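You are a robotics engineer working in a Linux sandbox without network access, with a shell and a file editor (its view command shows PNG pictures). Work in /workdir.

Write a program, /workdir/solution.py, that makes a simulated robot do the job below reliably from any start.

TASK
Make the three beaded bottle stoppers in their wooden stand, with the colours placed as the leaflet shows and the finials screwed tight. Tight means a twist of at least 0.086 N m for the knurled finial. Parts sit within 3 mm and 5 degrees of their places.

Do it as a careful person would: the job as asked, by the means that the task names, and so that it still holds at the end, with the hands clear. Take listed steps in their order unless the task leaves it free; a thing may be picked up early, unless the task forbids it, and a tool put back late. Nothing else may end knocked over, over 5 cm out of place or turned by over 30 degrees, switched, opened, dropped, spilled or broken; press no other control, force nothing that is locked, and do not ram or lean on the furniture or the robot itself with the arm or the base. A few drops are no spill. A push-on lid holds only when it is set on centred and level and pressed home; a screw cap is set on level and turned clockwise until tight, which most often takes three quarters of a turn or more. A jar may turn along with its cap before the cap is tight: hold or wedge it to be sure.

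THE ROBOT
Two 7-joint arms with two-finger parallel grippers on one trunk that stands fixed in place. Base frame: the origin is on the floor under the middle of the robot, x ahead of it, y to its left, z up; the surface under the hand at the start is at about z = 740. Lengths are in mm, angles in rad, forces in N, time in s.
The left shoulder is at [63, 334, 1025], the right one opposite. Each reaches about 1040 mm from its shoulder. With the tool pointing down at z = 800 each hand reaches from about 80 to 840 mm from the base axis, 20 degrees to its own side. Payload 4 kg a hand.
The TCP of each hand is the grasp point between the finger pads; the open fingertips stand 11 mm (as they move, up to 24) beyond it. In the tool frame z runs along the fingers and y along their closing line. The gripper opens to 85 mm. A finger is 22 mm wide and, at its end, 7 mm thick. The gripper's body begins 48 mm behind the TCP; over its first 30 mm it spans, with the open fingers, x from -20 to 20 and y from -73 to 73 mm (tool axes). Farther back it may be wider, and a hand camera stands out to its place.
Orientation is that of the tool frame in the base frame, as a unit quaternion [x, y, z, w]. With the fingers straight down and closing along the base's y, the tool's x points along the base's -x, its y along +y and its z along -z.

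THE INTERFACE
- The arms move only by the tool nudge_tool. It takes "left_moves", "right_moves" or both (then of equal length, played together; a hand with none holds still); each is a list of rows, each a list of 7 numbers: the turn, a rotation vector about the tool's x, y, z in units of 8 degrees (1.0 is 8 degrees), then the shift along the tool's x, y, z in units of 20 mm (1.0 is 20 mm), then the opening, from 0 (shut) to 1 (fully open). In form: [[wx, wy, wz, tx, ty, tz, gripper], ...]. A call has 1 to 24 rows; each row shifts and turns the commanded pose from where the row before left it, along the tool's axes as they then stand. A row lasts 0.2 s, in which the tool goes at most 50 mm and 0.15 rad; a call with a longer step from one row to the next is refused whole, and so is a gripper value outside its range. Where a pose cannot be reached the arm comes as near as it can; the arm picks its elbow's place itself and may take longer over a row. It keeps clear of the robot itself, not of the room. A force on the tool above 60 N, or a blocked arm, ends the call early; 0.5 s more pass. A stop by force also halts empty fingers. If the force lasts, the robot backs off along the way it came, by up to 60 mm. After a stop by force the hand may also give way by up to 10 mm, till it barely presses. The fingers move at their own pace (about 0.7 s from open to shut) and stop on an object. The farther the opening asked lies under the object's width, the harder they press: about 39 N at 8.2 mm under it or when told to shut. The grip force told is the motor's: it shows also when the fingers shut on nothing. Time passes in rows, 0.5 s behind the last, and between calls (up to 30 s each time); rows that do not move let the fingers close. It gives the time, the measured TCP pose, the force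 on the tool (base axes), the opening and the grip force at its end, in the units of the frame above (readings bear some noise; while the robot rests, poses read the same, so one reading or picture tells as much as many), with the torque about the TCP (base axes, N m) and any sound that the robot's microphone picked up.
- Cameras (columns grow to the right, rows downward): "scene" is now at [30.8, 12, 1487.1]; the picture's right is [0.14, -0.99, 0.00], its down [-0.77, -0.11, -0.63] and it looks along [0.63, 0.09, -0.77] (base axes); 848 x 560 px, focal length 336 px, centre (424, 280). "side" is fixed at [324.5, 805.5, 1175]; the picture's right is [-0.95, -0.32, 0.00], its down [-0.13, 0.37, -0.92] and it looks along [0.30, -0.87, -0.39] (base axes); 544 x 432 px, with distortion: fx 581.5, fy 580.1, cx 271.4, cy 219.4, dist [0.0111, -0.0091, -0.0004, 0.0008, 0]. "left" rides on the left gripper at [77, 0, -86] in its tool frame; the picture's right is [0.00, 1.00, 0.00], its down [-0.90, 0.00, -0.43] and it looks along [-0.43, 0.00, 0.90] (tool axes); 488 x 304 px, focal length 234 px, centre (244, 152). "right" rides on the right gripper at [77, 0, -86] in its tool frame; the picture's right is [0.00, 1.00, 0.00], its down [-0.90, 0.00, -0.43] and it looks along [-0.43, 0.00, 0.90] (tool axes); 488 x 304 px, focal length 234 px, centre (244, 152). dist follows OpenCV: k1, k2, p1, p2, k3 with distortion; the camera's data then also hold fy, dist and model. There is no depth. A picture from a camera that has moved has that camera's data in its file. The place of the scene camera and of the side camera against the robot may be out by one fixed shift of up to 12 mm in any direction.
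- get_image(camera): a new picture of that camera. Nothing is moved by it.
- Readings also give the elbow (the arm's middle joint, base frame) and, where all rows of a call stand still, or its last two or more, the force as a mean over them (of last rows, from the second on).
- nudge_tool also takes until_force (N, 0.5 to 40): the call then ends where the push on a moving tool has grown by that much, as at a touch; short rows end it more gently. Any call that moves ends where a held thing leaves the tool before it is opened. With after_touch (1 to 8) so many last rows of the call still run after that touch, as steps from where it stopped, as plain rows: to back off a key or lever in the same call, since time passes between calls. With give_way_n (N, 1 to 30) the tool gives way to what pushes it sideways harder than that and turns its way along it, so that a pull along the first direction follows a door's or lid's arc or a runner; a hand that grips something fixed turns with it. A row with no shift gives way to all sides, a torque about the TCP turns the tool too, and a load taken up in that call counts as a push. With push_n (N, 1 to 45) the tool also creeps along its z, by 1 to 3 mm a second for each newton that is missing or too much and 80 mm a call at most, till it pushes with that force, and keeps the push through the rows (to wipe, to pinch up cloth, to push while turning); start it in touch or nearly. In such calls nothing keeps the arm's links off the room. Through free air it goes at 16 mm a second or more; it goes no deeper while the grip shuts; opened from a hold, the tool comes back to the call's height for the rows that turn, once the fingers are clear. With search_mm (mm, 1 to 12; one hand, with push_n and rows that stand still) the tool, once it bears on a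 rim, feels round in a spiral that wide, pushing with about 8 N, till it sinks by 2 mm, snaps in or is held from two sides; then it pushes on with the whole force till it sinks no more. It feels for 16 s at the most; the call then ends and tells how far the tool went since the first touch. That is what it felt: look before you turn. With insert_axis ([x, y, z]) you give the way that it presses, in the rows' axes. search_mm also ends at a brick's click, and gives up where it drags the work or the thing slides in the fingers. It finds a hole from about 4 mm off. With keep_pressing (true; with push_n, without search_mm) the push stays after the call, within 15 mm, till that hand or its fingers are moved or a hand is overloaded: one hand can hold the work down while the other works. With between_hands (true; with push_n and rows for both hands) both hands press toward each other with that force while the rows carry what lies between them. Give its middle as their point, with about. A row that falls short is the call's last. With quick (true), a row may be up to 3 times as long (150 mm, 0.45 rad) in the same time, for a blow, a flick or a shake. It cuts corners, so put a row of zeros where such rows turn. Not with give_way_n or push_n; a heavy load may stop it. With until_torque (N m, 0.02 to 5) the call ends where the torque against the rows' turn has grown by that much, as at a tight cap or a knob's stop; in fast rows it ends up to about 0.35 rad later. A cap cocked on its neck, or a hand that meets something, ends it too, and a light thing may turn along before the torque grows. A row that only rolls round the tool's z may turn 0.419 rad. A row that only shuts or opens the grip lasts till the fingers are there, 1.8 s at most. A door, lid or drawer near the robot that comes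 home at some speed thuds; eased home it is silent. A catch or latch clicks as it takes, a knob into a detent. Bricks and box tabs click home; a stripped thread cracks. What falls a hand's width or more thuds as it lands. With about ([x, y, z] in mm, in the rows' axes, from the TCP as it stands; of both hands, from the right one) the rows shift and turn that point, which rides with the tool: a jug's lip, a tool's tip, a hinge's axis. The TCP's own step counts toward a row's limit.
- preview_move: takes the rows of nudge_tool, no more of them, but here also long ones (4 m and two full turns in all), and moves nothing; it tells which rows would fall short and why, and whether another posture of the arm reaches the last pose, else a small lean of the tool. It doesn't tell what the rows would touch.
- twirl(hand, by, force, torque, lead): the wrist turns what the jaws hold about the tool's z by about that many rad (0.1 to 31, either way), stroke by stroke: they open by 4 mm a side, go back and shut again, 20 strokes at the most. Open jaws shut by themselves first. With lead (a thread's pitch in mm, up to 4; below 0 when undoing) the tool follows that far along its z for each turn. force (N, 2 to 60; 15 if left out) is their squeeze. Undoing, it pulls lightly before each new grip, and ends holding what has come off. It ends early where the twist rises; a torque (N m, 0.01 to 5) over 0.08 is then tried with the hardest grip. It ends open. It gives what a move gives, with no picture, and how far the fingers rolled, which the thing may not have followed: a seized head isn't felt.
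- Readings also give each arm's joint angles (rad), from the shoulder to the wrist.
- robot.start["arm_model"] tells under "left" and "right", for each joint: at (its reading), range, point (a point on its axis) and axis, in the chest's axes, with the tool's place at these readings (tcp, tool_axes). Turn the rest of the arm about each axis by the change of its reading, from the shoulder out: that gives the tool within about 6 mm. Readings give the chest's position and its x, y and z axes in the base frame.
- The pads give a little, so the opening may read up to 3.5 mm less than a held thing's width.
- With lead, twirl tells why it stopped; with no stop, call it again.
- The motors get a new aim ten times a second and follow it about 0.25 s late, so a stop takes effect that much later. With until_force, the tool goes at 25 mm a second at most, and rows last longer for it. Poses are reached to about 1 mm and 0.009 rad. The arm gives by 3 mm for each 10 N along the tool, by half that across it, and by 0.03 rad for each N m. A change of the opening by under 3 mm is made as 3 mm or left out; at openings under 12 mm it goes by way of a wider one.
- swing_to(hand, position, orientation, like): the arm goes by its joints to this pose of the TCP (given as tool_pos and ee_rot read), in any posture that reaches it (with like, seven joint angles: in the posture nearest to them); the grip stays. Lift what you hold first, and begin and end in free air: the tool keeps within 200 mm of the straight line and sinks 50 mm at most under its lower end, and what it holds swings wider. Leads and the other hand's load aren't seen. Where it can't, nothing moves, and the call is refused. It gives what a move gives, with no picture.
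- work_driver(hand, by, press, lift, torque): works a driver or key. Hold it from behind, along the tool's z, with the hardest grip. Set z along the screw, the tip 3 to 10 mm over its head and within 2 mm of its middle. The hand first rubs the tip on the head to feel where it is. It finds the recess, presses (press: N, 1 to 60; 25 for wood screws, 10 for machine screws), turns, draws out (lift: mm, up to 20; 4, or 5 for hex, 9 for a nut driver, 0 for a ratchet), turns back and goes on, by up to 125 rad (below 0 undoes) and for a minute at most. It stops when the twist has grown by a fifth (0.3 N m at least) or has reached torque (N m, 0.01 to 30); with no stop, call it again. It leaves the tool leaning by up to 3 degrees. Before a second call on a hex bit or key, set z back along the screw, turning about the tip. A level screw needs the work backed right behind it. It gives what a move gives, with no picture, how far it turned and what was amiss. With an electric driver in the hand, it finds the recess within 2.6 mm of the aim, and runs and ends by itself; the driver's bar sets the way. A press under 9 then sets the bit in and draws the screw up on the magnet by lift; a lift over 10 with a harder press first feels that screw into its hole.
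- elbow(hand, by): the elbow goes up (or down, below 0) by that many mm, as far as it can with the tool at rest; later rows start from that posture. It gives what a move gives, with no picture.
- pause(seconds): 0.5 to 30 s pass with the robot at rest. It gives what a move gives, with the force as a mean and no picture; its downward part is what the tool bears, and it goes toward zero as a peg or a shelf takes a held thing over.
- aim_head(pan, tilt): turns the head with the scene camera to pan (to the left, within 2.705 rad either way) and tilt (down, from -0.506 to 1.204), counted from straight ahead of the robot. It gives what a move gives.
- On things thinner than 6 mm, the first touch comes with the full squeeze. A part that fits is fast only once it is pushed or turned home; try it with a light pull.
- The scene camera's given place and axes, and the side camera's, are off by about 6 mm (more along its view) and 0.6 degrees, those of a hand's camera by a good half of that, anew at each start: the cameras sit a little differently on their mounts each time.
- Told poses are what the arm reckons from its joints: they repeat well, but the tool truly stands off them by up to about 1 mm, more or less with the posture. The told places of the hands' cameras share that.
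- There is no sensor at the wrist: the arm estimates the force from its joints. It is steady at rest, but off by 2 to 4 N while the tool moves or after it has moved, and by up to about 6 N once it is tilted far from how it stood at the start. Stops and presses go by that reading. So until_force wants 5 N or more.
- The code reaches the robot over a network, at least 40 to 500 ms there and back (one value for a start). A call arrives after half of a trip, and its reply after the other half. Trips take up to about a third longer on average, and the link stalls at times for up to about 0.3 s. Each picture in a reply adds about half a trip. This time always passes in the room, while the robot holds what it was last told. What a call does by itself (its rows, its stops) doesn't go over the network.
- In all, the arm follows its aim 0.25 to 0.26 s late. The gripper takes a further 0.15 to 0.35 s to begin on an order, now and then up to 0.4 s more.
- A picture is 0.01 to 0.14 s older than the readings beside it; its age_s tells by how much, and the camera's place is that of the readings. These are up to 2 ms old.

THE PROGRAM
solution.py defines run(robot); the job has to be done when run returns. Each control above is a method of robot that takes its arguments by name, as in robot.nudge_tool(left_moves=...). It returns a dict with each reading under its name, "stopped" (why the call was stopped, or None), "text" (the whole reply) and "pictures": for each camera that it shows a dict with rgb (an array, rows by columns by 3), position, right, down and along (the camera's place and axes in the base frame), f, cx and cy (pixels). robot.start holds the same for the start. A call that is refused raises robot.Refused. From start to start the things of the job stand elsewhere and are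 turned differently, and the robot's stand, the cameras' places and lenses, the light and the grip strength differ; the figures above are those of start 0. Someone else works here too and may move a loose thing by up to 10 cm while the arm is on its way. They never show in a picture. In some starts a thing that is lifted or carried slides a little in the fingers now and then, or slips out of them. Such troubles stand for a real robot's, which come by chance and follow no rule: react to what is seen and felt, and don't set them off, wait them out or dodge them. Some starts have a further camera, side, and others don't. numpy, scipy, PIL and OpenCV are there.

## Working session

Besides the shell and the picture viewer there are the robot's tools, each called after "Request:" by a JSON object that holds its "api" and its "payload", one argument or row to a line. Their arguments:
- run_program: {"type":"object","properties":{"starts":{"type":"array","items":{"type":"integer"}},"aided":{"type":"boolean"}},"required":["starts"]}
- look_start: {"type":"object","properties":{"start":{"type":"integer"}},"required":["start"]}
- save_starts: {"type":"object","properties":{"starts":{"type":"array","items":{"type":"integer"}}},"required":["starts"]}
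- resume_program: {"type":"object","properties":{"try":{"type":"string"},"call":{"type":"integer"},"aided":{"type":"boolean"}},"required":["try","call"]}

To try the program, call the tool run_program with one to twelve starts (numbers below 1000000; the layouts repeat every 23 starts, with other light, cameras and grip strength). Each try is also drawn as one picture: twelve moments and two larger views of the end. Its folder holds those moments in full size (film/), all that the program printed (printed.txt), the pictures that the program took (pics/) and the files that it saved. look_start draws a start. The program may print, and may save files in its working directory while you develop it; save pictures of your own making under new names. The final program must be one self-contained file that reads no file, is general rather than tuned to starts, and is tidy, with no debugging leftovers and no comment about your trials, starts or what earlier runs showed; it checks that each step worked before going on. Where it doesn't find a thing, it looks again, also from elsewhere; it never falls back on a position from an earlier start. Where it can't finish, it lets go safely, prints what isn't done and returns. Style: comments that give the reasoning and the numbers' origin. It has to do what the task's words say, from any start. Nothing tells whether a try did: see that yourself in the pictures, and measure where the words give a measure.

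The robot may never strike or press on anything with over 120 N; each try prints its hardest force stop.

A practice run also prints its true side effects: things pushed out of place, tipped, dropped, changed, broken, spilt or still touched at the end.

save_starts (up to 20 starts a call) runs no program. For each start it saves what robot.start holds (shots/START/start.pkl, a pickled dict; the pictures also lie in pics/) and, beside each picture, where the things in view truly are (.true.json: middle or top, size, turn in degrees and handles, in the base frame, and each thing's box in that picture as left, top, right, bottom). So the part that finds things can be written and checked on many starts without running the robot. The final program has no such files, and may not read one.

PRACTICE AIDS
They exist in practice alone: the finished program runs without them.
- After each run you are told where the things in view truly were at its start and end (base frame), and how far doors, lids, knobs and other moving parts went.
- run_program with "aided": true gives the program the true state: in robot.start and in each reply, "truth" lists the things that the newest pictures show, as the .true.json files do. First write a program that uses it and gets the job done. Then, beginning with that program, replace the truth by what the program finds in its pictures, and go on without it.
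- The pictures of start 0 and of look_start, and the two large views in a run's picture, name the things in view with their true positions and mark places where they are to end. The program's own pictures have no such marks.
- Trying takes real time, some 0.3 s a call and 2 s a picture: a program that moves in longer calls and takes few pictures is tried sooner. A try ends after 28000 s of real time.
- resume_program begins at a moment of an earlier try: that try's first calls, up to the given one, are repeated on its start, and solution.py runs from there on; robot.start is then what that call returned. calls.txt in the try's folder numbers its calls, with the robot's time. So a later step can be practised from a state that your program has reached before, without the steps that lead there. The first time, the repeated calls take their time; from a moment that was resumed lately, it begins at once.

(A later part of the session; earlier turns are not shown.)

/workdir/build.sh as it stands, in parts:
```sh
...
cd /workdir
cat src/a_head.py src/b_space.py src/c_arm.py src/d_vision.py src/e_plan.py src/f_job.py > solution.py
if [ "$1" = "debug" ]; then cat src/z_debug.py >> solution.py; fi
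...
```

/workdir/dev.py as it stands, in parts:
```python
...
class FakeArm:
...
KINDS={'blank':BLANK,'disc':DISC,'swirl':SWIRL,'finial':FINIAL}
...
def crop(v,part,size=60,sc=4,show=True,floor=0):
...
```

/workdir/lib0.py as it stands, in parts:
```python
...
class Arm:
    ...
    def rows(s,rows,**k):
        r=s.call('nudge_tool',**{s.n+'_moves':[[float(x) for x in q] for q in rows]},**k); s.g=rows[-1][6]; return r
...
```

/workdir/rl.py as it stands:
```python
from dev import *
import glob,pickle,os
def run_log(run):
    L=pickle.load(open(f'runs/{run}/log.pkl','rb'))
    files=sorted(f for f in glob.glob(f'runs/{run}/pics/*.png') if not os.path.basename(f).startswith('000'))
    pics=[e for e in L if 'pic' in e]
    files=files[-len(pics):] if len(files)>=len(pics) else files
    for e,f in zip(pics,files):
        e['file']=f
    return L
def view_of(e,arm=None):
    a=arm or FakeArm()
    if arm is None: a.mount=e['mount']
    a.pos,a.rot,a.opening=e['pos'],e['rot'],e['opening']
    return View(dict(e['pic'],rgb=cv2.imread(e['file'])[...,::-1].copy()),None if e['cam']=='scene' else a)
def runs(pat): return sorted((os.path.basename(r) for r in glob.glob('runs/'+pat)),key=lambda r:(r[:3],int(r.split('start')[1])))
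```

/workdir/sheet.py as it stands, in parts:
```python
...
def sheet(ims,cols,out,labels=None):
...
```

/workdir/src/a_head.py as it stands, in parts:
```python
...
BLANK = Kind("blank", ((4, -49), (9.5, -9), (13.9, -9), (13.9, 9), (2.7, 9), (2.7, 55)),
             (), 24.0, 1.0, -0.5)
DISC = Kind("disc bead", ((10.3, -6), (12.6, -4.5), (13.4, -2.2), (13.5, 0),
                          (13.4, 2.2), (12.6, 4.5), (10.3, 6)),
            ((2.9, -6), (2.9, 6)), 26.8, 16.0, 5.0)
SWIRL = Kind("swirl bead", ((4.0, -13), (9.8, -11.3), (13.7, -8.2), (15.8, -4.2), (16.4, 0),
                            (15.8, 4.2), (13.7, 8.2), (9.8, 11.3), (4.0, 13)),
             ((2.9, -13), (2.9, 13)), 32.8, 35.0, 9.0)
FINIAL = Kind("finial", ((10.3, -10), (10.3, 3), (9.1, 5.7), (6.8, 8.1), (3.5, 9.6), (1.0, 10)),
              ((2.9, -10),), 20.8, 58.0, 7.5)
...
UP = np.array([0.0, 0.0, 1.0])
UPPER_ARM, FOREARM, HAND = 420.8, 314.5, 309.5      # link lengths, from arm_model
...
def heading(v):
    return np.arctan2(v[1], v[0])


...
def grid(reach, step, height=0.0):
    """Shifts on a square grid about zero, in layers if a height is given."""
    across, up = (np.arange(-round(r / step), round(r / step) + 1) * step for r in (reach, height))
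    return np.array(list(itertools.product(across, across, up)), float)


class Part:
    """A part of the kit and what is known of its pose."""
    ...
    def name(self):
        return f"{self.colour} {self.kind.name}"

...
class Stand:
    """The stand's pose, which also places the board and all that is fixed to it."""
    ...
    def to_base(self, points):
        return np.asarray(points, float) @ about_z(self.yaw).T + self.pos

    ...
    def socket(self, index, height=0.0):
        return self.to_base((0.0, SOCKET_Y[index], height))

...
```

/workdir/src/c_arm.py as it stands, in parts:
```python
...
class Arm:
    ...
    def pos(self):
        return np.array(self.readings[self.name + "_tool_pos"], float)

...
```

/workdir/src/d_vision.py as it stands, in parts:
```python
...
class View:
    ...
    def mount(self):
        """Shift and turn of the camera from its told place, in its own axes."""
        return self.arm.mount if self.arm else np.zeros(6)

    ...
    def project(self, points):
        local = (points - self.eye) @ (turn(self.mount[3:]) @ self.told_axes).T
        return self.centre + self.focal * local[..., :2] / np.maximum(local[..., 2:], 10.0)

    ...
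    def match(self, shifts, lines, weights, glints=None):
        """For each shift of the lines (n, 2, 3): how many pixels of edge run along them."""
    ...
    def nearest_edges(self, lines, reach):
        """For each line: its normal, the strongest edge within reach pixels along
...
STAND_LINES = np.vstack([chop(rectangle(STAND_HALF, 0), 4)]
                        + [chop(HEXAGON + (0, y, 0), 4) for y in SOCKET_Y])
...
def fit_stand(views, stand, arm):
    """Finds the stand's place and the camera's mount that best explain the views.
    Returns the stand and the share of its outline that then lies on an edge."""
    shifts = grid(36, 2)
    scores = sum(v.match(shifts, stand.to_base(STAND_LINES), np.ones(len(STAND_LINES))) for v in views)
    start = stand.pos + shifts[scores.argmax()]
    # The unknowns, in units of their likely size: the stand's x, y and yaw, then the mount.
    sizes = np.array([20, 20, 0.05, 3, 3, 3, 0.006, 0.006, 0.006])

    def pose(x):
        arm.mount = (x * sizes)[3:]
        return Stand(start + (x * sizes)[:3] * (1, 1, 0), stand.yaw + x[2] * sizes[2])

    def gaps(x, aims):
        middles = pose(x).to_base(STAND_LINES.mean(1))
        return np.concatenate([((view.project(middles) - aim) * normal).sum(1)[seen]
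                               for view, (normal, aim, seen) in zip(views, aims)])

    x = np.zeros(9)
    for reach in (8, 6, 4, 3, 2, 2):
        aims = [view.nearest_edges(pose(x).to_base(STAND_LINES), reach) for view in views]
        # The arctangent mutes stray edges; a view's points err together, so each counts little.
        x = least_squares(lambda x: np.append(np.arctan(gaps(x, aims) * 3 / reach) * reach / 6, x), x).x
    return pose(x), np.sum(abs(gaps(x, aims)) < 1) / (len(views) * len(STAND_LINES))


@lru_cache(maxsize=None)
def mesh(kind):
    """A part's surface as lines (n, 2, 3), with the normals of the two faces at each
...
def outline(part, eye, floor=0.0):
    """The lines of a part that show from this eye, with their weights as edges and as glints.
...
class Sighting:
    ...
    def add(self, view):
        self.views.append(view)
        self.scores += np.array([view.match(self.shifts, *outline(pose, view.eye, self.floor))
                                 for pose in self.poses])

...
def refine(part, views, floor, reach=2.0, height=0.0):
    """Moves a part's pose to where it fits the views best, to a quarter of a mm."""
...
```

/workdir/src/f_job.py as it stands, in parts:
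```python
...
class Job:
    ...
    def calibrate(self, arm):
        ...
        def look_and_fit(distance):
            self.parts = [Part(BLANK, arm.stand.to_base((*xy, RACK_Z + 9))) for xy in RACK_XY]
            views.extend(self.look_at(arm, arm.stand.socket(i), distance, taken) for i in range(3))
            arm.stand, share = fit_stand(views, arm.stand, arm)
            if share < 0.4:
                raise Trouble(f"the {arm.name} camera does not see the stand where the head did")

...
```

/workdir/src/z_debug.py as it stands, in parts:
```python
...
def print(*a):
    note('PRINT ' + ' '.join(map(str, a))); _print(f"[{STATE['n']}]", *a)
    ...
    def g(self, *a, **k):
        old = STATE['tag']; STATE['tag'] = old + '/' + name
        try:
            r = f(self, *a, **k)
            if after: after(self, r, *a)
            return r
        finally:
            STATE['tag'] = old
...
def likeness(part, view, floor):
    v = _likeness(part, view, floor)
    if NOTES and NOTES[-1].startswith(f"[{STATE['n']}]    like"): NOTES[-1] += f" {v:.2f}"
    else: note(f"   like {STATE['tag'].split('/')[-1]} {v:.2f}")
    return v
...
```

View /workdir/v/a.png

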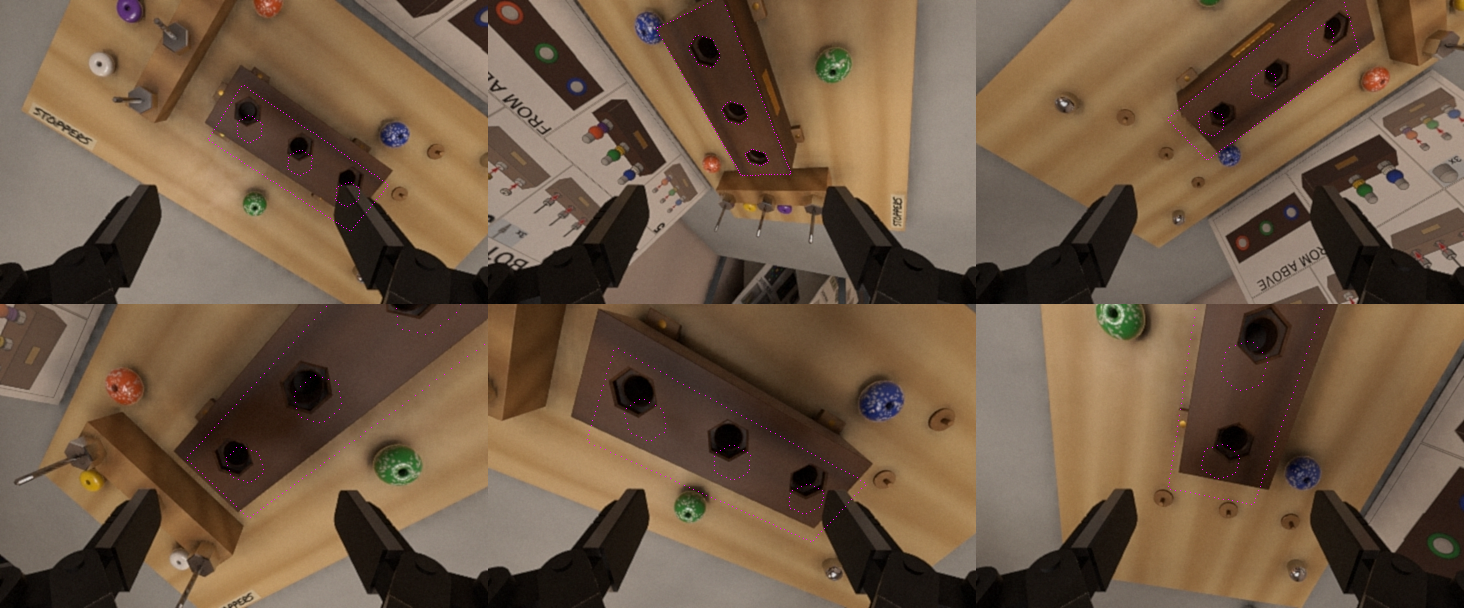

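```bash
cd /workdir && python3 - <<'E'
p='src/d_vision.py'; s=open(p).read()
a=s.index('    shifts = grid(36, 2)\n'); b=s.index('@lru_cache(maxsize=None)\ndef mesh')
s=s[:a]+'''    # With the mount unknown the views disagree by many mm, so each is first searched alone.
    shifts, lines = grid(36, 2, 6), stand.to_base(STAND_LINES)
    aims = [view.nearest_edges(lines + shifts[view.match(shifts, lines, np.ones(len(lines))).argmax()], 3)
            for view in views]
    # The unknowns, in units of their likely size: the stand's x, y and yaw, then the mount.
    sizes = np.array([20, 20, 0.05, 4, 4, 4, 0.006, 0.006, 0.006])

    def pose(x):
        arm.mount = (x * sizes)[3:]
        return Stand(stand.pos + (x * sizes)[:3] * (1, 1, 0), stand.yaw + x[2] * sizes[2])

    def gaps(x):
        middles = pose(x).to_base(STAND_LINES.mean(1))
        return np.concatenate([((view.project(middles) - aim) * normal).sum(1)[seen]
                               for view, (normal, aim, seen) in zip(views, aims)])

    x = np.zeros(9)
    for reach in (60, 12, 4, 3, 2, 2):
        if reach < 10:
            aims = [view.nearest_edges(pose(x).to_base(STAND_LINES), reach) for view in views]
        # The arctangent mutes stray edges; a view's points err together, so each counts little.
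        x = least_squares(lambda x: np.append(np.arctan(gaps(x) * 3 / reach) * reach / 6, x), x).x
    return pose(x), np.sum(abs(gaps(x)) < 1) / (len(views) * len(STAND_LINES))


'''+s[b:]
open(p,'w').write(s)
E
cat > y2.py <<'E'
from rl import *
rng=np.random.default_rng(0)
for r in runs('01[67]_*'):
    L=run_log(r)
    ts=[t for e in L[:30] if e['truth'] for t in e['truth'] if t['name']=='stopper stand'][0]['centre']
    for n in ('left','right'):
        E=[e for e in L if 'pic' in e and e['arm']==n and e['cam']==n][:6]
        out=f'{r:12}{n:6}'
        for k in range(3):
            a=FakeArm(); V=[view_of(e,a) for e in E]
            extra=rng.normal(0,4,3)*(k>0)
            for v in V: v.told_eye=v.told_eye+extra@v.told_axes
            s0=Stand(np.add(ts,(0,0,27))+np.append(rng.uniform(-18,18,2),0),rng.uniform(-.03,.03))
            t0=time.time()
            s1,q1=fit_stand(V[:3],s0,a); s1.pos[2]=E[3]['stand'][0][2]
            s2,q2=fit_stand(V,s1,a)
            out+=f" | {np.round(s1.pos[:2]-ts[:2],1)} {q1:.2f} {np.round(s2.pos[:2]-ts[:2],1)} {q2:.2f}"+(f" {np.round(a.mount[:3],1)}" if k==0 else '')
        print(out,f'{time.time()-t0:.1f}s',flush=True)
E
python3 y2.py
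```

```text
016_start0  left   | [0.8 1.9] 0.75 [0.8 1.9] 0.66 [1.  0.2 0.9] | [0.8 1.8] 0.74 [0.8 1.9] 0.66 | [0.8 1.8] 0.75 [0.8 1.9] 0.66 4.2s
016_start0  right  | [ 0.1 -0.3] 0.76 [ 0.  -0.3] 0.68 [-3.1  1.9 -1.6] | [ 0.1 -0.3] 0.76 [ 0.  -0.3] 0.69 | [ 0.1 -0.3] 0.76 [-0.  -0.3] 0.68 4.1s
016_start13 left   | [-1.4 -0.6] 0.80 [-1.1 -0.5] 0.66 [ 4.6 -0.4  2.7] | [-1.4 -0.7] 0.79 [-1.1 -0.5] 0.67 | [-1.4 -0.7] 0.79 [-1.1 -0.5] 0.67 4.3s
016_start13 right  | [0. 1.] 0.75 [0.3 1.1] 0.67 [-4.7  1.3 -9.5] | [0. 1.] 0.74 [0.3 1.1] 0.68 | [0.  1.1] 0.76 [0.3 1.1] 0.67 3.9s
017_start1  left   | [-1.7  0.1] 0.79 [-1.2 -0.1] 0.74 [-1.3 -0.2 -2.6] | [-1.6  0.1] 0.79 [-1.2 -0.1] 0.74 | [-1.7  0.1] 0.79 [-1.2 -0.1] 0.74 3.9s
017_start1  right  | [0.5 0.6] 0.79 [0.4 0.7] 0.66 [-0.7  0.2  5.7] | [0.5 0.6] 0.79 [0.4 0.7] 0.66 | [0.5 0.6] 0.78 [0.4 0.7] 0.67 4.1s
017_start2  left   | [ 1.1 -0.3] 0.79 [ 1.3 -0. ] 0.72 [ 1.6  2.  -4.5] | [ 1.1 -0.2] 0.78 [ 1.4 -0.1] 0.72 | [ 1.1 -0.3] 0.78 [ 1.3 -0. ] 0.72 4.6s
017_start2  right  | [-0.9  0.1] 0.75 [-0.8  0.3] 0.65 [-0.8  2.3  3.9] | [-0.9  0.1] 0.75 [-0.8  0.3] 0.65 | [-0.8  0.1] 0.75 [-0.8  0.3] 0.65 4.1s
017_start3  left   | [-0.  -1.1] 0.79 [ 0. -1.] 0.68 [ 0.1  2.7 -0.2] | [-0.  -1.2] 0.79 [ 0.  -0.9] 0.68 | [-0.  -1.1] 0.79 [ 0.  -0.9] 0.68 3.7s
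017_start3  right  | [-0.7 -0. ] 0.73 [-0.7 -0.1] 0.68 [ 3.  -0.5  1.1] | [-0.7 -0. ] 0.73 [-0.7 -0.1] 0.68 | [-0.7 -0. ] 0.73 [-0.7 -0.1] 0.68 3.6s
017_start4  left   | [ 0.2 -0.5] 0.77 [ 0.2 -0.4] 0.66 [1.7 2.6 3.6] | [ 0.2 -0.5] 0.77 [ 0.2 -0.4] 0.66 | [ 0.2 -0.5] 0.77 [ 0.2 -0.4] 0.66 3.7s
017_start4  right  | [-0.9 -0. ] 0.73 [-0.8  0.2] 0.71 [ 1.8 -0.5 -3.3] | [-0.9 -0.1] 0.74 [-0.8  0.2] 0.71 | [-0.9  0. ] 0.74 [-0.9  0.2] 0.71 3.5s
017_start5  left   | [-0.8 -1.2] 0.76 [-0.5 -1.2] 0.68 [ 1.2 -2.2 -3.6] | [-0.8 -1.3] 0.76 [-0.5 -1.2] 0.68 | [-0.8 -1.2] 0.76 [-0.5 -1.2] 0.68 3.5s
017_start5  right  | [ 0.6 -0.3] 0.77 [ 0.6 -0.2] 0.67 [ 0.3 -1.5  3.7] | [ 0.6 -0.3] 0.76 [ 0.6 -0.2] 0.67 | [ 0.6 -0.2] 0.77 [ 0.6 -0.2] 0.67 3.4s
017_start7  left   | [-1.9 -0.1] 0.79 [-1.7  0. ] 0.67 [-0.3 -4.   1.3] | [-1.9 -0.1] 0.79 [-1.7  0. ] 0.67 | [-1.9 -0.1] 0.79 [-1.7  0. ] 0.67 3.5s
017_start7  right  | [0.7 0.9] 0.70 [0.5 1. ] 0.68 [ 1.4 -0.8 -3. ] | [0.6 0.9] 0.70 [0.5 1. ] 0.68 | [0.6 0.9] 0.70 [0.5 1. ] 0.67 3.5s
017_start8  left   | [-0.2  1. ] 0.80 [-0.1  1.1] 0.69 [-1.6 -0.5 -2. ] | [-0.2  1. ] 0.80 [-0.1  1.1] 0.68 | [-0.2  1. ] 0.80 [-0.1  1.1] 0.68 3.5s
017_start8  right  | [0.2 0.1] 0.73 [0.  0.1] 0.71 [-0.7 -2.3 -5.5] | [0.2 0.1] 0.73 [0.  0.1] 0.70 | [0.2 0.1] 0.73 [0.  0.1] 0.70 3.8s
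017_start10 left   | [-1.5  1.1] 0.78 [-1.4  1. ] 0.67 [0.6 1.4 3.8] | [-1.5  1.1] 0.78 [-1.4  1. ] 0.67 | [-1.5  1.1] 0.78 [-1.4  1. ] 0.67 3.3s
017_start10 right  | [ 0.8 -0.3] 0.76 [ 0.8 -0.2] 0.67 [-1.5  5.7  7.3] | [ 0.8 -0.2] 0.76 [ 0.8 -0.2] 0.66 | [ 0.8 -0.3] 0.76 [ 0.8 -0.2] 0.67 3.9s
017_start18 left   | [-0.8 -1.1] 0.78 [-0.9 -1.1] 0.67 [ 1.  -1.3  3.2] | [-0.8 -1.1] 0.79 [-0.9 -1.1] 0.67 | [-0.8 -1.1] 0.78 [-0.9 -1.1] 0.67 3.3s
017_start18 right  | [-0.4  0.5] 0.80 [-0.4  0.6] 0.73 [ 1.  -0.5 -0.5] | [-0.4  0.5] 0.80 [-0.4  0.6] 0.73 | [-0.4  0.5] 0.80 [-0.4  0.6] 0.73 3.7s
017_start20 left   | [-0.8 -1. ] 0.84 [-0.9 -1.2] 0.69 [ 0.9 -1.3  0.5] | [-0.8 -1. ] 0.84 [-0.9 -1.2] 0.69 | [-0.8 -1. ] 0.84 [-0.9 -1.2] 0.69 3.0s
017_start20 right  | [-1.3  1.8] 0.76 [-1.1  1.7] 0.72 [ 2.1 -3.1 -1.3] | [-1.3  1.8] 0.77 [-1.1  1.7] 0.72 | [-1.3  1.8] 0.76 [-1.1  1.7] 0.72 3.3s
```

```bash
cd /workdir && sed -i 's/if share < 0.4:/if share < 0.5:         # a good fit has two thirds or more/' src/f_job.py && cat > y3.py <<'E'
from rl import *
K={k.name:k for k in KINDS.values()}
def tr(e,kind,at):
    ts=[t for t in e['truth'] or [] if kind.name.split()[0] in t['name']]
    t=min(ts,key=lambda t:np.linalg.norm(t['centre']-at)) if ts else None
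    return t if t and np.linalg.norm(t['centre']-at)<20 else None
ims=[];labs=[];rows=[]
for r in runs('01[67]_*'):
    L=run_log(r); line=''
    for i,e in enumerate(L):
        if e['load'] and not L[i-1]['load']:
            kind=K[e['load'][0]]; g=L[i-1]; t0=tr(g,kind,g['pos']+g['rot']@e['load'][1])
            if not t0: continue
            h0=(t0['centre']-g['pos'])@g['rot']
        if e['load'] and e['tag'].endswith('inhand'):
            at=e['pos']+e['rot']@e['load'][1]; t=tr(e,kind,at)
            if not t or not t0: continue
            d=e['rot']@((t['centre']-e['pos'])@e['rot']-h0)
            v=view_of(e); p=Part(kind,at,e['rot']@e['load'][2],heading(e['rot'][:,1]))
            shifts=np.outer(np.arange(-2,10.1,.25),-UP)
            sc=v.match(shifts,*outline(p,v.eye,0)); est=shifts[sc.argmax()][2]
            p.pos=p.pos+shifts[sc.argmax()]
            true=t['centre'][2]-3*(kind is BLANK)-(at[2]-(e['stand'][0][2]-808))
            rows.append((kind.name,true,est,likeness(p,v,0),d[2]))
            if np.linalg.norm(d)>1.9 or min(t['tilt'],abs(t['tilt']-90),180-t['tilt'])>2: line+=f" {kind.name[:4]}{d} t{t['tilt']} est {est:.1f};"
            if r in('017_start3','017_start18'): ims.append(crop(v,p,110,2)); labs.append(f'{true:.1f} {est:.1f}')
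    print(r,line)
for k in K:
    R=np.array([x[1:] for x in rows if x[0]==k]); err=R[:,1]-R[:,0]
    print(k,len(R),'err mean %.2f sd %.2f max %.1f'%(err.mean(),err.std(),abs(err).max()),'like',np.percentile(R[:,2],[0,10,50]))
sheet(ims,8,'v/a.png',labs)
E
python3 y3.py
```

```text
016_start0 
016_start13 
017_start1 
017_start2 
017_start3  disc[2.1  0.05 0.59] t0 est -0.2;
017_start4 
017_start5 
017_start7  swir[ 0.49 -0.52  0.9 ] t3 est 1.0; fini[-0.36 -3.16 -0.69] t0 est 2.0; fini[-0.3  -2.7  -3.25] t1 est -9.8;
017_start8  swir[-0.78  0.12 -0.4 ] t3 est 2.0;
017_start10 
017_start18  blan[-0.42 -0.2  -2.31] t0 est -6.0; blan[-0.54 -0.53 -4.67] t1 est -5.8;
017_start20  disc[0.12 0.1  2.19] t0 est 1.8;
blank 27 err mean -1.05 sd 1.02 max 3.7 like [0.16 0.19 0.28]
disc bead 27 err mean 0.12 sd 1.07 max 2.3 like [0.28 0.43 0.6 ]
swirl bead 27 err mean 0.79 sd 0.74 max 2.4 like [0.36 0.61 0.78]
finial 47 err mean 0.54 sd 1.97 max 7.7 like [0.39 0.48 0.59]
```

View /workdir/v/a.png

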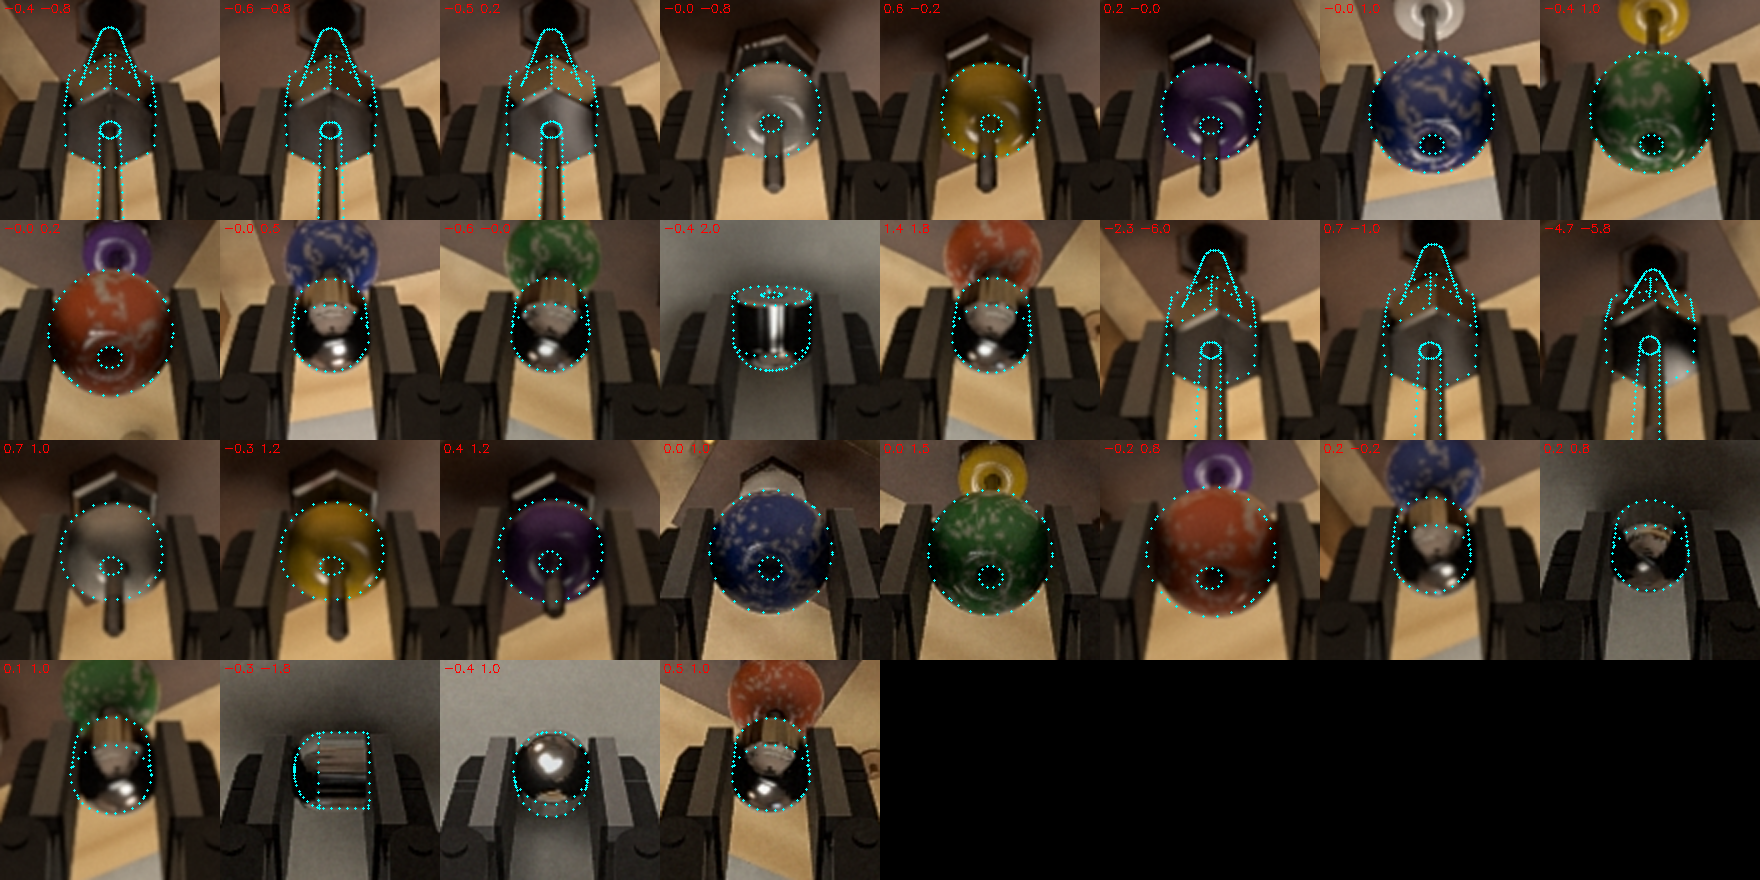

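```bash
cd /workdir && grep -v "like\|seated True" runs/017_start7/notes.txt | tail -32 | cut -c1-200; cat > y4.py <<'E'
from rl import *
K={k.name:k for k in KINDS.values()}
for r in runs(sys.argv[1]):
    L=run_log(r)
    for i,e in enumerate(L):
        if e['load'] and e['tool']!='get_image' and e['tag'].endswith('set_down'):
            kind=K[e['load'][0]]
            def hold(e_,l):
                at=e_['pos']+e_['rot']@l; ts=[t for t in e_['truth'] or [] if kind.name.split()[0] in t['name']]
                t=min(ts,key=lambda t:np.linalg.norm(t['centre']-at)) if ts else None
                return ((t['centre']-e_['pos'])@e_['rot'],t['tilt']) if t and np.linalg.norm(t['centre']-at)<25 else (None,0)
            (h0,t0),(h1,t1)=hold(L[i-1],e['load'][1]),hold(e,e['load'][1])
            if h0 is not None and h1 is not None and np.linalg.norm(h1-h0)>2.2:
                print(r,e['n'],kind.name,'tool',h1-h0,'tilt',t0,t1,'moved',(e['pos']-L[i-1]['pos']).round(),'open',e['opening'],list(e['args'])[:1],'pitch %.0f'%np.degrees(np.arcsin(e['rot'][2,0])))
E
python3 y4.py '01[67]_*'
```

```text
[321]   twirl {'hand': 'left', 'by': 24, 'force': 15, 'torque': 0.17, 'lead': 0.8} -> None pos [611.5 158.4 885.1] rolled 15.882 open 32.0
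[322]   twirl {'hand': 'left', 'by': 24, 'force': 15, 'torque': 0.17, 'lead': 0.8} -> None pos [611.8 159.3 882.8] rolled 15.708 open 32.0
[323]   twirl {'hand': 'left', 'by': 24, 'force': 15, 'torque': 0.17, 'lead': 0.8} -> the twist at the wrist rose to the torque asked for pos [611.9 158.9 881.4] rolled 6.301 open 31.6
[337] inspect right steel finial [ 591.7 -193.8  763.7] ax [0. 0. 1.] err [ 0.7  0.2 -0.3] tilt 0
[337] move right fits False pitch 0->0 spread 18 hold [ 0.   0.  16.8] to [378.6  10.5 766.5]
[343] picked steel finial opening 20.7 load [-0.2  0.  16.9]
[349] set down off [0.  0.3 0. ] stop False
[358] inspect right steel finial [378.4  10.8 749.7] ax [0. 0. 1.] err [ 0.4  0.8 -0.3] tilt 0
[366] inspect left steel finial [377.2   9.8 750.7] ax [0. 0. 1.] err [-0.8 -0.2  0.7] tilt 0
[366] move left fits True pitch 0->0 spread 18 hold [ 0.   0.  16.8] to [611.3  90.  883.5]
[371] picked steel finial opening 20.4 load [-0.4 -0.  17.5]
[380] set down off [-0.1  0.2 -0.2] stop False
[384]   twirl {'hand': 'left', 'by': 24, 'force': 15, 'torque': 0.17, 'lead': 0.8} -> None pos [612.2  92.1 884.9] rolled 15.708 open 31.6
[385]   twirl {'hand': 'left', 'by': 24, 'force': 15, 'torque': 0.17, 'lead': 0.8} -> None pos [611.4  91.6 881.8] rolled 15.533 open 31.6
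[386]   twirl {'hand': 'left', 'by': 24, 'force': 15, 'torque': 0.17, 'lead': 0.8} -> the twist at the wrist rose to the torque asked for pos [612.   91.9 881.2] rolled 6.528 open 31.6
[400] inspect right steel finial [ 823.  -216.3  750. ] ax [-1.  0.  0.] err [1.  0.7 0. ] tilt 90
[400] move right fits False pitch 10->10 spread 18 hold [ 0.  -0.  17.8] to [377.8   7.5 767.6]
[405] picked steel finial opening 20.4 load [-0.2  0.  18.1]
[414] set down off [0.1 0.2 0.2] stop False
[424] inspect left steel finial [378.2   9.4 751. ] ax [-0.21 -0.98  0.  ] err [-0.8  0.4  1. ] tilt 90
[424] move left fits False pitch -35->55 spread 18 hold [ 1.5  0.  20.8] to [364.6 -44.1 764.7]
[434] picked steel finial opening 20.7 load [ 1.  -0.  19.9]
[443] set down off [-0.3  0.1 -0.4] stop False
[452] inspect left steel finial [374.6 -31.4 750.7] ax [0. 0. 1.] err [-1.4 -0.4  0.7] tilt 0
[452] move left fits True pitch 0->0 spread 18 hold [ 0.   0.  16.8] to [611.5  22.  883.5]
[458] picked steel finial opening 20.7 load [-0.1 -0.  16.8]
[465] set down off [-0.1  0.3 -0. ] stop False
[470]   twirl {'hand': 'left', 'by': 24, 'force': 15, 'torque': 0.17, 'lead': 0.8} -> None pos [612.3  22.  884.9] rolled 15.708 open 31.6
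[471]   twirl {'hand': 'left', 'by': 24, 'force': 15, 'torque': 0.17, 'lead': 0.8} -> None pos [611.7  22.7 882.4] rolled 15.533 open 31.6
[472]   twirl {'hand': 'left', 'by': 24, 'force': 15, 'torque': 0.17, 'lead': 0.8} -> the twist at the wrist rose to the torque asked for pos [611.8  23.  881.1] rolled 6.632 open 31.6
[478] PRINT The three stoppers are built and tight.
[479] real 1680 s, robot 1529.4
016_start0 69 blank tool [ 0.73 -0.55  4.1 ] tilt 0 0 moved [-54. -57.   9.] open 24.0 [] pitch 0
016_start0 87 blank tool [-0.49 -0.22  3.4 ] tilt 0 0 moved [ 0.  0. 51.] open 24.0 [] pitch -0
016_start0 354 finial tool [ 0.73 -0.42  2.5 ] tilt 0 0 moved [49. 22. 64.] open 20.8 [] pitch 0
017_start3 402 finial tool [-10.96  -0.08  13.42] tilt 49 0 moved [ 9. -6. -4.] open 0.0 [] pitch 38
017_start7 436 finial tool [-0.29  2.34 -0.19] tilt 90 77 moved [ -3. -16.   4.] open 20.7 [] pitch -14
017_start7 437 finial tool [-2.3  -0.56  0.01] tilt 77 19 moved [ -4. -21.  -1.] open 20.7 [] pitch 46
017_start18 73 blank tool [-0.32  0.2   2.3 ] tilt 1 0 moved [-59. -64.  11.] open 24.0 [] pitch 0
017_start18 122 blank tool [-0.23 -0.35  4.05] tilt 1 0 moved [ 11. -58. -55.] open 24.0 [] pitch 10
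017_start18 406 finial tool [-4.52  3.14 22.75] tilt 90 102 moved [-14.  12.  12.] open 18.4 [] pitch 10
```

```bash
cd /workdir && cat > y5.py <<'E'
from rl import *
seq=[BLANK,DISC,SWIRL,FINIAL]; R={}
def add(k,v): R.setdefault(k,[]).append(v)
ims=[];labs=[]
for r in runs('01[67]_*'):
    L=run_log(r); E=[e for e in L if e['tag'].endswith('seated') and 'pic' in e]
    if len(E)<9: continue
    for i,e in enumerate(E[:12]):
        kind,s=seq[i//3],i%3; st=Stand(*e['stand']); v=view_of(e); fl=st.pos[2]
        def like(kind,dz=0,s=s,fit=False):
            p=Part(kind,st.socket(s,kind.seat+dz),spin=st.yaw)
            if fit: refine(p,[v],fl,1.0)
            return likeness(p,v,fl)
        add((kind.name,'true'),like(kind)); add((kind.name,'true fit'),like(kind,fit=True))
        add((kind.name,'model 5 low'),like(kind,-5,fit=True)); add((kind.name,'model 8 low'),like(kind,-8,fit=True))
        if kind is not FINIAL:
            nk=seq[i//3+1]; add((nk.name,'absent'),like(nk)); add((nk.name,'absent fit'),like(nk,fit=True))
        if kind is BLANK and s<2: add(('blank','absent'),like(BLANK,0,s+1)); add(('blank','absent fit'),like(BLANK,0,s+1,True))
        if r=='017_start4': ims.append(crop(v,Part(kind,st.socket(s,kind.seat)),110,2,floor=fl))
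for k in sorted(R): print(k,len(R[k]),np.percentile(R[k],[0,10,50,90,100]))
sheet(ims,6,'v/a.png')
import re
for r in runs('01[67]_*'):
    N=open(f'runs/{r}/notes.txt').read().split('\n')
    for i,l in enumerate(N):
        m=re.search(r'like (inspect|pick) (.*)',l)
        if m:
            x=list(map(float,m[2].split())); nx=N[i+1]
            k=[k for k in KINDS if k in nx]
            if k: add(('n',k[0],m[1],'PRINT' in nx),np.mean(x)); 
            if m[1]=='inspect' and k and 'PRINT' not in nx: add(('n',k[0],'count',0),len(x))
for k in sorted((k for k in R if k[0]=='n'),key=str): print(k,len(R[k]),np.percentile(R[k],[0,10,50,90,100]))
E
python3 y5.py
```

```text
('blank', 'absent') 22 [-0.1  -0.07 -0.04  0.    0.06]
('blank', 'absent fit') 22 [-0.02  0.03  0.08  0.2   0.29]
('blank', 'model 5 low') 33 [0.46 0.5  0.65 0.79 0.86]
('blank', 'model 8 low') 33 [0.39 0.43 0.51 0.63 0.68]
('blank', 'true') 33 [0.4  0.45 0.59 0.67 0.74]
('blank', 'true fit') 33 [0.45 0.64 0.71 0.79 0.84]
('disc bead', 'absent') 33 [0.1  0.13 0.21 0.3  0.35]
('disc bead', 'absent fit') 33 [0.2  0.26 0.32 0.38 0.43]
('disc bead', 'model 5 low') 33 [0.3  0.34 0.46 0.69 0.75]
('disc bead', 'model 8 low') 33 [0.23 0.27 0.37 0.51 0.67]
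('disc bead', 'true') 33 [0.37 0.4  0.58 0.75 0.83]
('disc bead', 'true fit') 33 [0.64 0.68 0.75 0.83 0.84]
('finial', 'absent') 33 [0.   0.04 0.1  0.35 0.4 ]
('finial', 'absent fit') 33 [0.09 0.13 0.18 0.41 0.53]
('finial', 'model 5 low') 30 [0.33 0.45 0.5  0.57 0.63]
('finial', 'model 8 low') 30 [0.33 0.37 0.41 0.46 0.64]
('finial', 'true') 30 [0.3  0.49 0.54 0.59 0.61]
('finial', 'true fit') 30 [0.35 0.54 0.58 0.64 0.66]
('swirl bead', 'absent') 33 [0.03 0.1  0.15 0.26 0.33]
('swirl bead', 'absent fit') 33 [0.14 0.18 0.21 0.35 0.43]
('swirl bead', 'model 5 low') 33 [0.25 0.38 0.55 0.74 0.81]
('swirl bead', 'model 8 low') 33 [0.22 0.29 0.4  0.63 0.73]
('swirl bead', 'true') 33 [0.38 0.47 0.66 0.8  0.86]
('swirl bead', 'true fit') 33 [0.64 0.72 0.78 0.89 0.96]
('n', 'blank', 'count', 0) 35 [2. 2. 2. 2. 2.]
('n', 'blank', 'inspect', False) 35 [0.49 0.55 0.58 0.66 0.69]
('n', 'blank', 'pick', False) 35 [0.31 0.41 0.56 0.63 0.67]
('n', 'disc', 'count', 0) 33 [2. 2. 2. 2. 2.]
('n', 'disc', 'inspect', False) 33 [0.88 0.94 1.02 1.09 1.12]
('n', 'disc', 'pick', False) 33 [0.83 0.91 1.   1.1  1.13]
('n', 'finial', 'count', 0) 57 [3. 3. 3. 3. 3.]
('n', 'finial', 'inspect', False) 57 [0.37 0.49 0.56 0.62 0.67]
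('n', 'finial', 'inspect', True) 2 [0.07 0.08 0.14 0.19 0.2 ]
('n', 'finial', 'pick', False) 56 [0.26 0.4  0.49 0.57 0.69]
('n', 'swirl', 'count', 0) 33 [2. 2. 2. 2. 2.]
('n', 'swirl', 'inspect', False) 33 [0.74 0.81 0.86 0.95 0.98]
('n', 'swirl', 'inspect', True) 1 [0.08 0.08 0.08 0.08 0.08]
('n', 'swirl', 'pick', False) 33 [0.63 0.74 0.88 1.   1.06]
```

View /workdir/v/a.png

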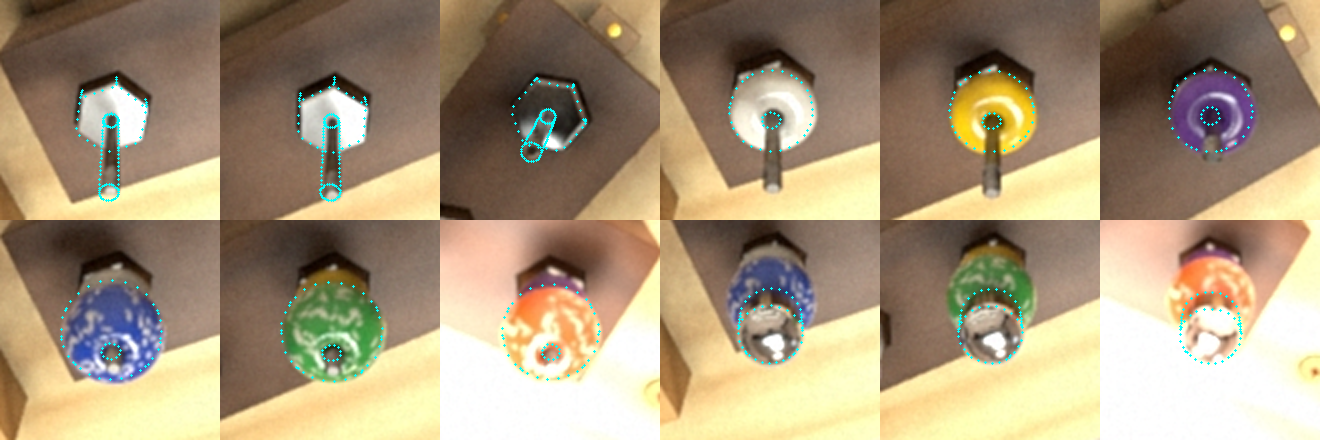

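```bash
cd /workdir && python3 - <<'E'
from rl import *
L=run_log('017_start20')
for e in L[352:392]:
    if e['joints'] and e['arm']=='right':
        w=e['pos']-HAND*e['rot'][:,2]-(63,-334,1025)
        print(e['n'],e['tag'][-8:],e['pos'].round(),'wrist',w.round(),np.array(e['joints']))
for r,n in (('017_start7','left'),('017_start4','right')):
    L=run_log(r); k=0
    for e in L:
        if e['joints'] and e['arm']==n and (abs(e['joints'][0])>1.25 or abs(e['joints'][2])>1.0 or e['joints'][1]<-.12) and k<8:
            w=e['pos']-HAND*e['rot'][:,2]-(63,334 if n=='left' else -334,1025); k+=1
            print(r,e['n'],e['tag'][-8:],e['pos'].round(),'wrist',w.round(),np.array(e['joints']))
E
```

```text
354 /survey [ 329. -399. 1060.] wrist [264. -65. 345.] [-1.32 -0.09 -0.95  1.86 -0.08  1.33  0.39]
368 /survey [ 520. -172.  946.] wrist [323. 161. 200.] [-0.09  0.38 -0.7   1.96  0.83  0.64 -1.15]
370 /survey [ 669. -170.  946.] wrist [473. 164. 201.] [-0.08  0.68 -0.69  1.49  0.84  0.83 -0.91]
372 /survey [ 699. -370.  947.] wrist [503. -38. 201.] [-0.54  0.73 -0.81  1.46  0.76  0.78 -0.47]
374 /survey [ 518. -372.  946.] wrist [321. -36. 200.] [-0.86  0.37 -0.94  2.06  0.65  0.48 -0.5 ]
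376 /survey [ 349. -138.  947.] wrist [192. 294. 201.] [ 0.85  0.27 -0.15  2.01  0.56  1.05 -2.13]
378 /survey [ 349. -444.  944.] wrist [ 195. -209.  197.] [ 1.18 -0.6   1.58  2.21  0.25  0.78  1.08]
380 /survey [ 517. -542.  947.] wrist [ 321. -207.  201.] [ 1.88 -0.45  2.28  1.92  0.26  0.53  0.32]
382 /inspect [ 500. -331.  809.] wrist [437.   3.  93.] [ 2.68 -0.71  2.52  1.87  0.59  0.75 -0.48]
384 /inspect [ 499. -331.  807.] wrist [435.   2.  92.] [ 2.71 -0.69  2.59  1.88  0.53  0.72 -2.52]
386 /inspect [ 499. -330.  807.] wrist [436.   2.  92.] [ 2.39 -1.04  1.9   1.88  1.11  1.14 -0.06]
387 /inspect [ 499. -330.  807.] wrist [437.   2.  92.] [ 2.36 -1.19  1.72  1.88  1.24  1.32  1.08]
389 /pick [ 497. -329.  809.] wrist [435.   6.  93.] [ 2.44 -0.93  2.04  1.89  1.    1.01 -0.85]
390 /pick [ 497. -329.  809.] wrist [435.   6.  93.] [ 2.44 -0.93  2.04  1.89  1.    1.01 -0.85]
392 /pick [ 497. -329.  780.] wrist [433.   5.  65.] [ 2.47 -0.96  2.11  1.91  1.06  0.94 -0.9 ]
017_start7 437 set_down [367. -38. 783.] wrist [ 150. -560.  -51.] [ 1.59  1.16  0.55  1.36  0.27  1.22 -1.85]
017_start7 438 set_down [365. -44. 777.] wrist [ 132. -564.  -69.] [ 1.67  1.22  0.67  1.36  0.2   1.2  -2.18]
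017_start7 439 set_down [366. -42. 776.] wrist [ 134. -565.  -71.] [ 1.67  1.23  0.67  1.35  0.2   1.2  -2.19]
017_start7 440 set_down [365. -44. 776.] wrist [ 132. -566.  -71.] [ 1.67  1.23  0.67  1.34  0.19  1.21 -2.19]
017_start7 441 set_down [365. -43. 777.] wrist [ 132. -567.  -72.] [ 1.67  1.23  0.67  1.34  0.2   1.22 -2.19]
017_start7 443 set_down [365. -43. 764.] wrist [ 132. -567.  -85.] [ 1.67  1.26  0.66  1.33  0.19  1.21 -2.2 ]
017_start7 444  [365. -43. 764.] wrist [ 134. -568.  -85.] [ 1.67  1.26  0.66  1.33  0.19  1.21 -2.19]
017_start7 445  [365. -44. 794.] wrist [ 134. -567.  -53.] [ 1.67  1.2   0.67  1.35  0.2   1.23 -2.17]
017_start4 388 set_down [424.  12. 781.] wrist [311. 544. -11.] [ 1.37  1.22  0.76  1.15 -0.14  1.4  -2.21]
017_start4 389 set_down [425.  17. 775.] wrist [310. 599. -72.] [ 1.34  1.41  0.78  0.84 -0.07  1.7  -2.22]
017_start4 390 set_down [423.  17. 776.] wrist [307. 599. -71.] [ 1.34  1.41  0.78  0.85 -0.07  1.7  -2.22]
017_start4 391 set_down [423.  18. 776.] wrist [308. 600. -72.] [ 1.34  1.41  0.78  0.83 -0.07  1.71 -2.21]
017_start4 392 set_down [423.  17. 774.] wrist [307. 600. -74.] [ 1.34  1.41  0.78  0.84 -0.07  1.7  -2.22]
017_start4 394 set_down [424.  17. 763.] wrist [308. 600. -85.] [ 1.34  1.43  0.77  0.83 -0.07  1.7  -2.23]
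017_start4 395  [424.  17. 763.] wrist [307. 598. -83.] [ 1.34  1.42  0.77  0.84 -0.07  1.69 -2.23]
017_start4 396  [423.  17. 794.] wrist [307. 598. -53.] [ 1.35  1.37  0.78  0.86 -0.05  1.71 -2.21]
```

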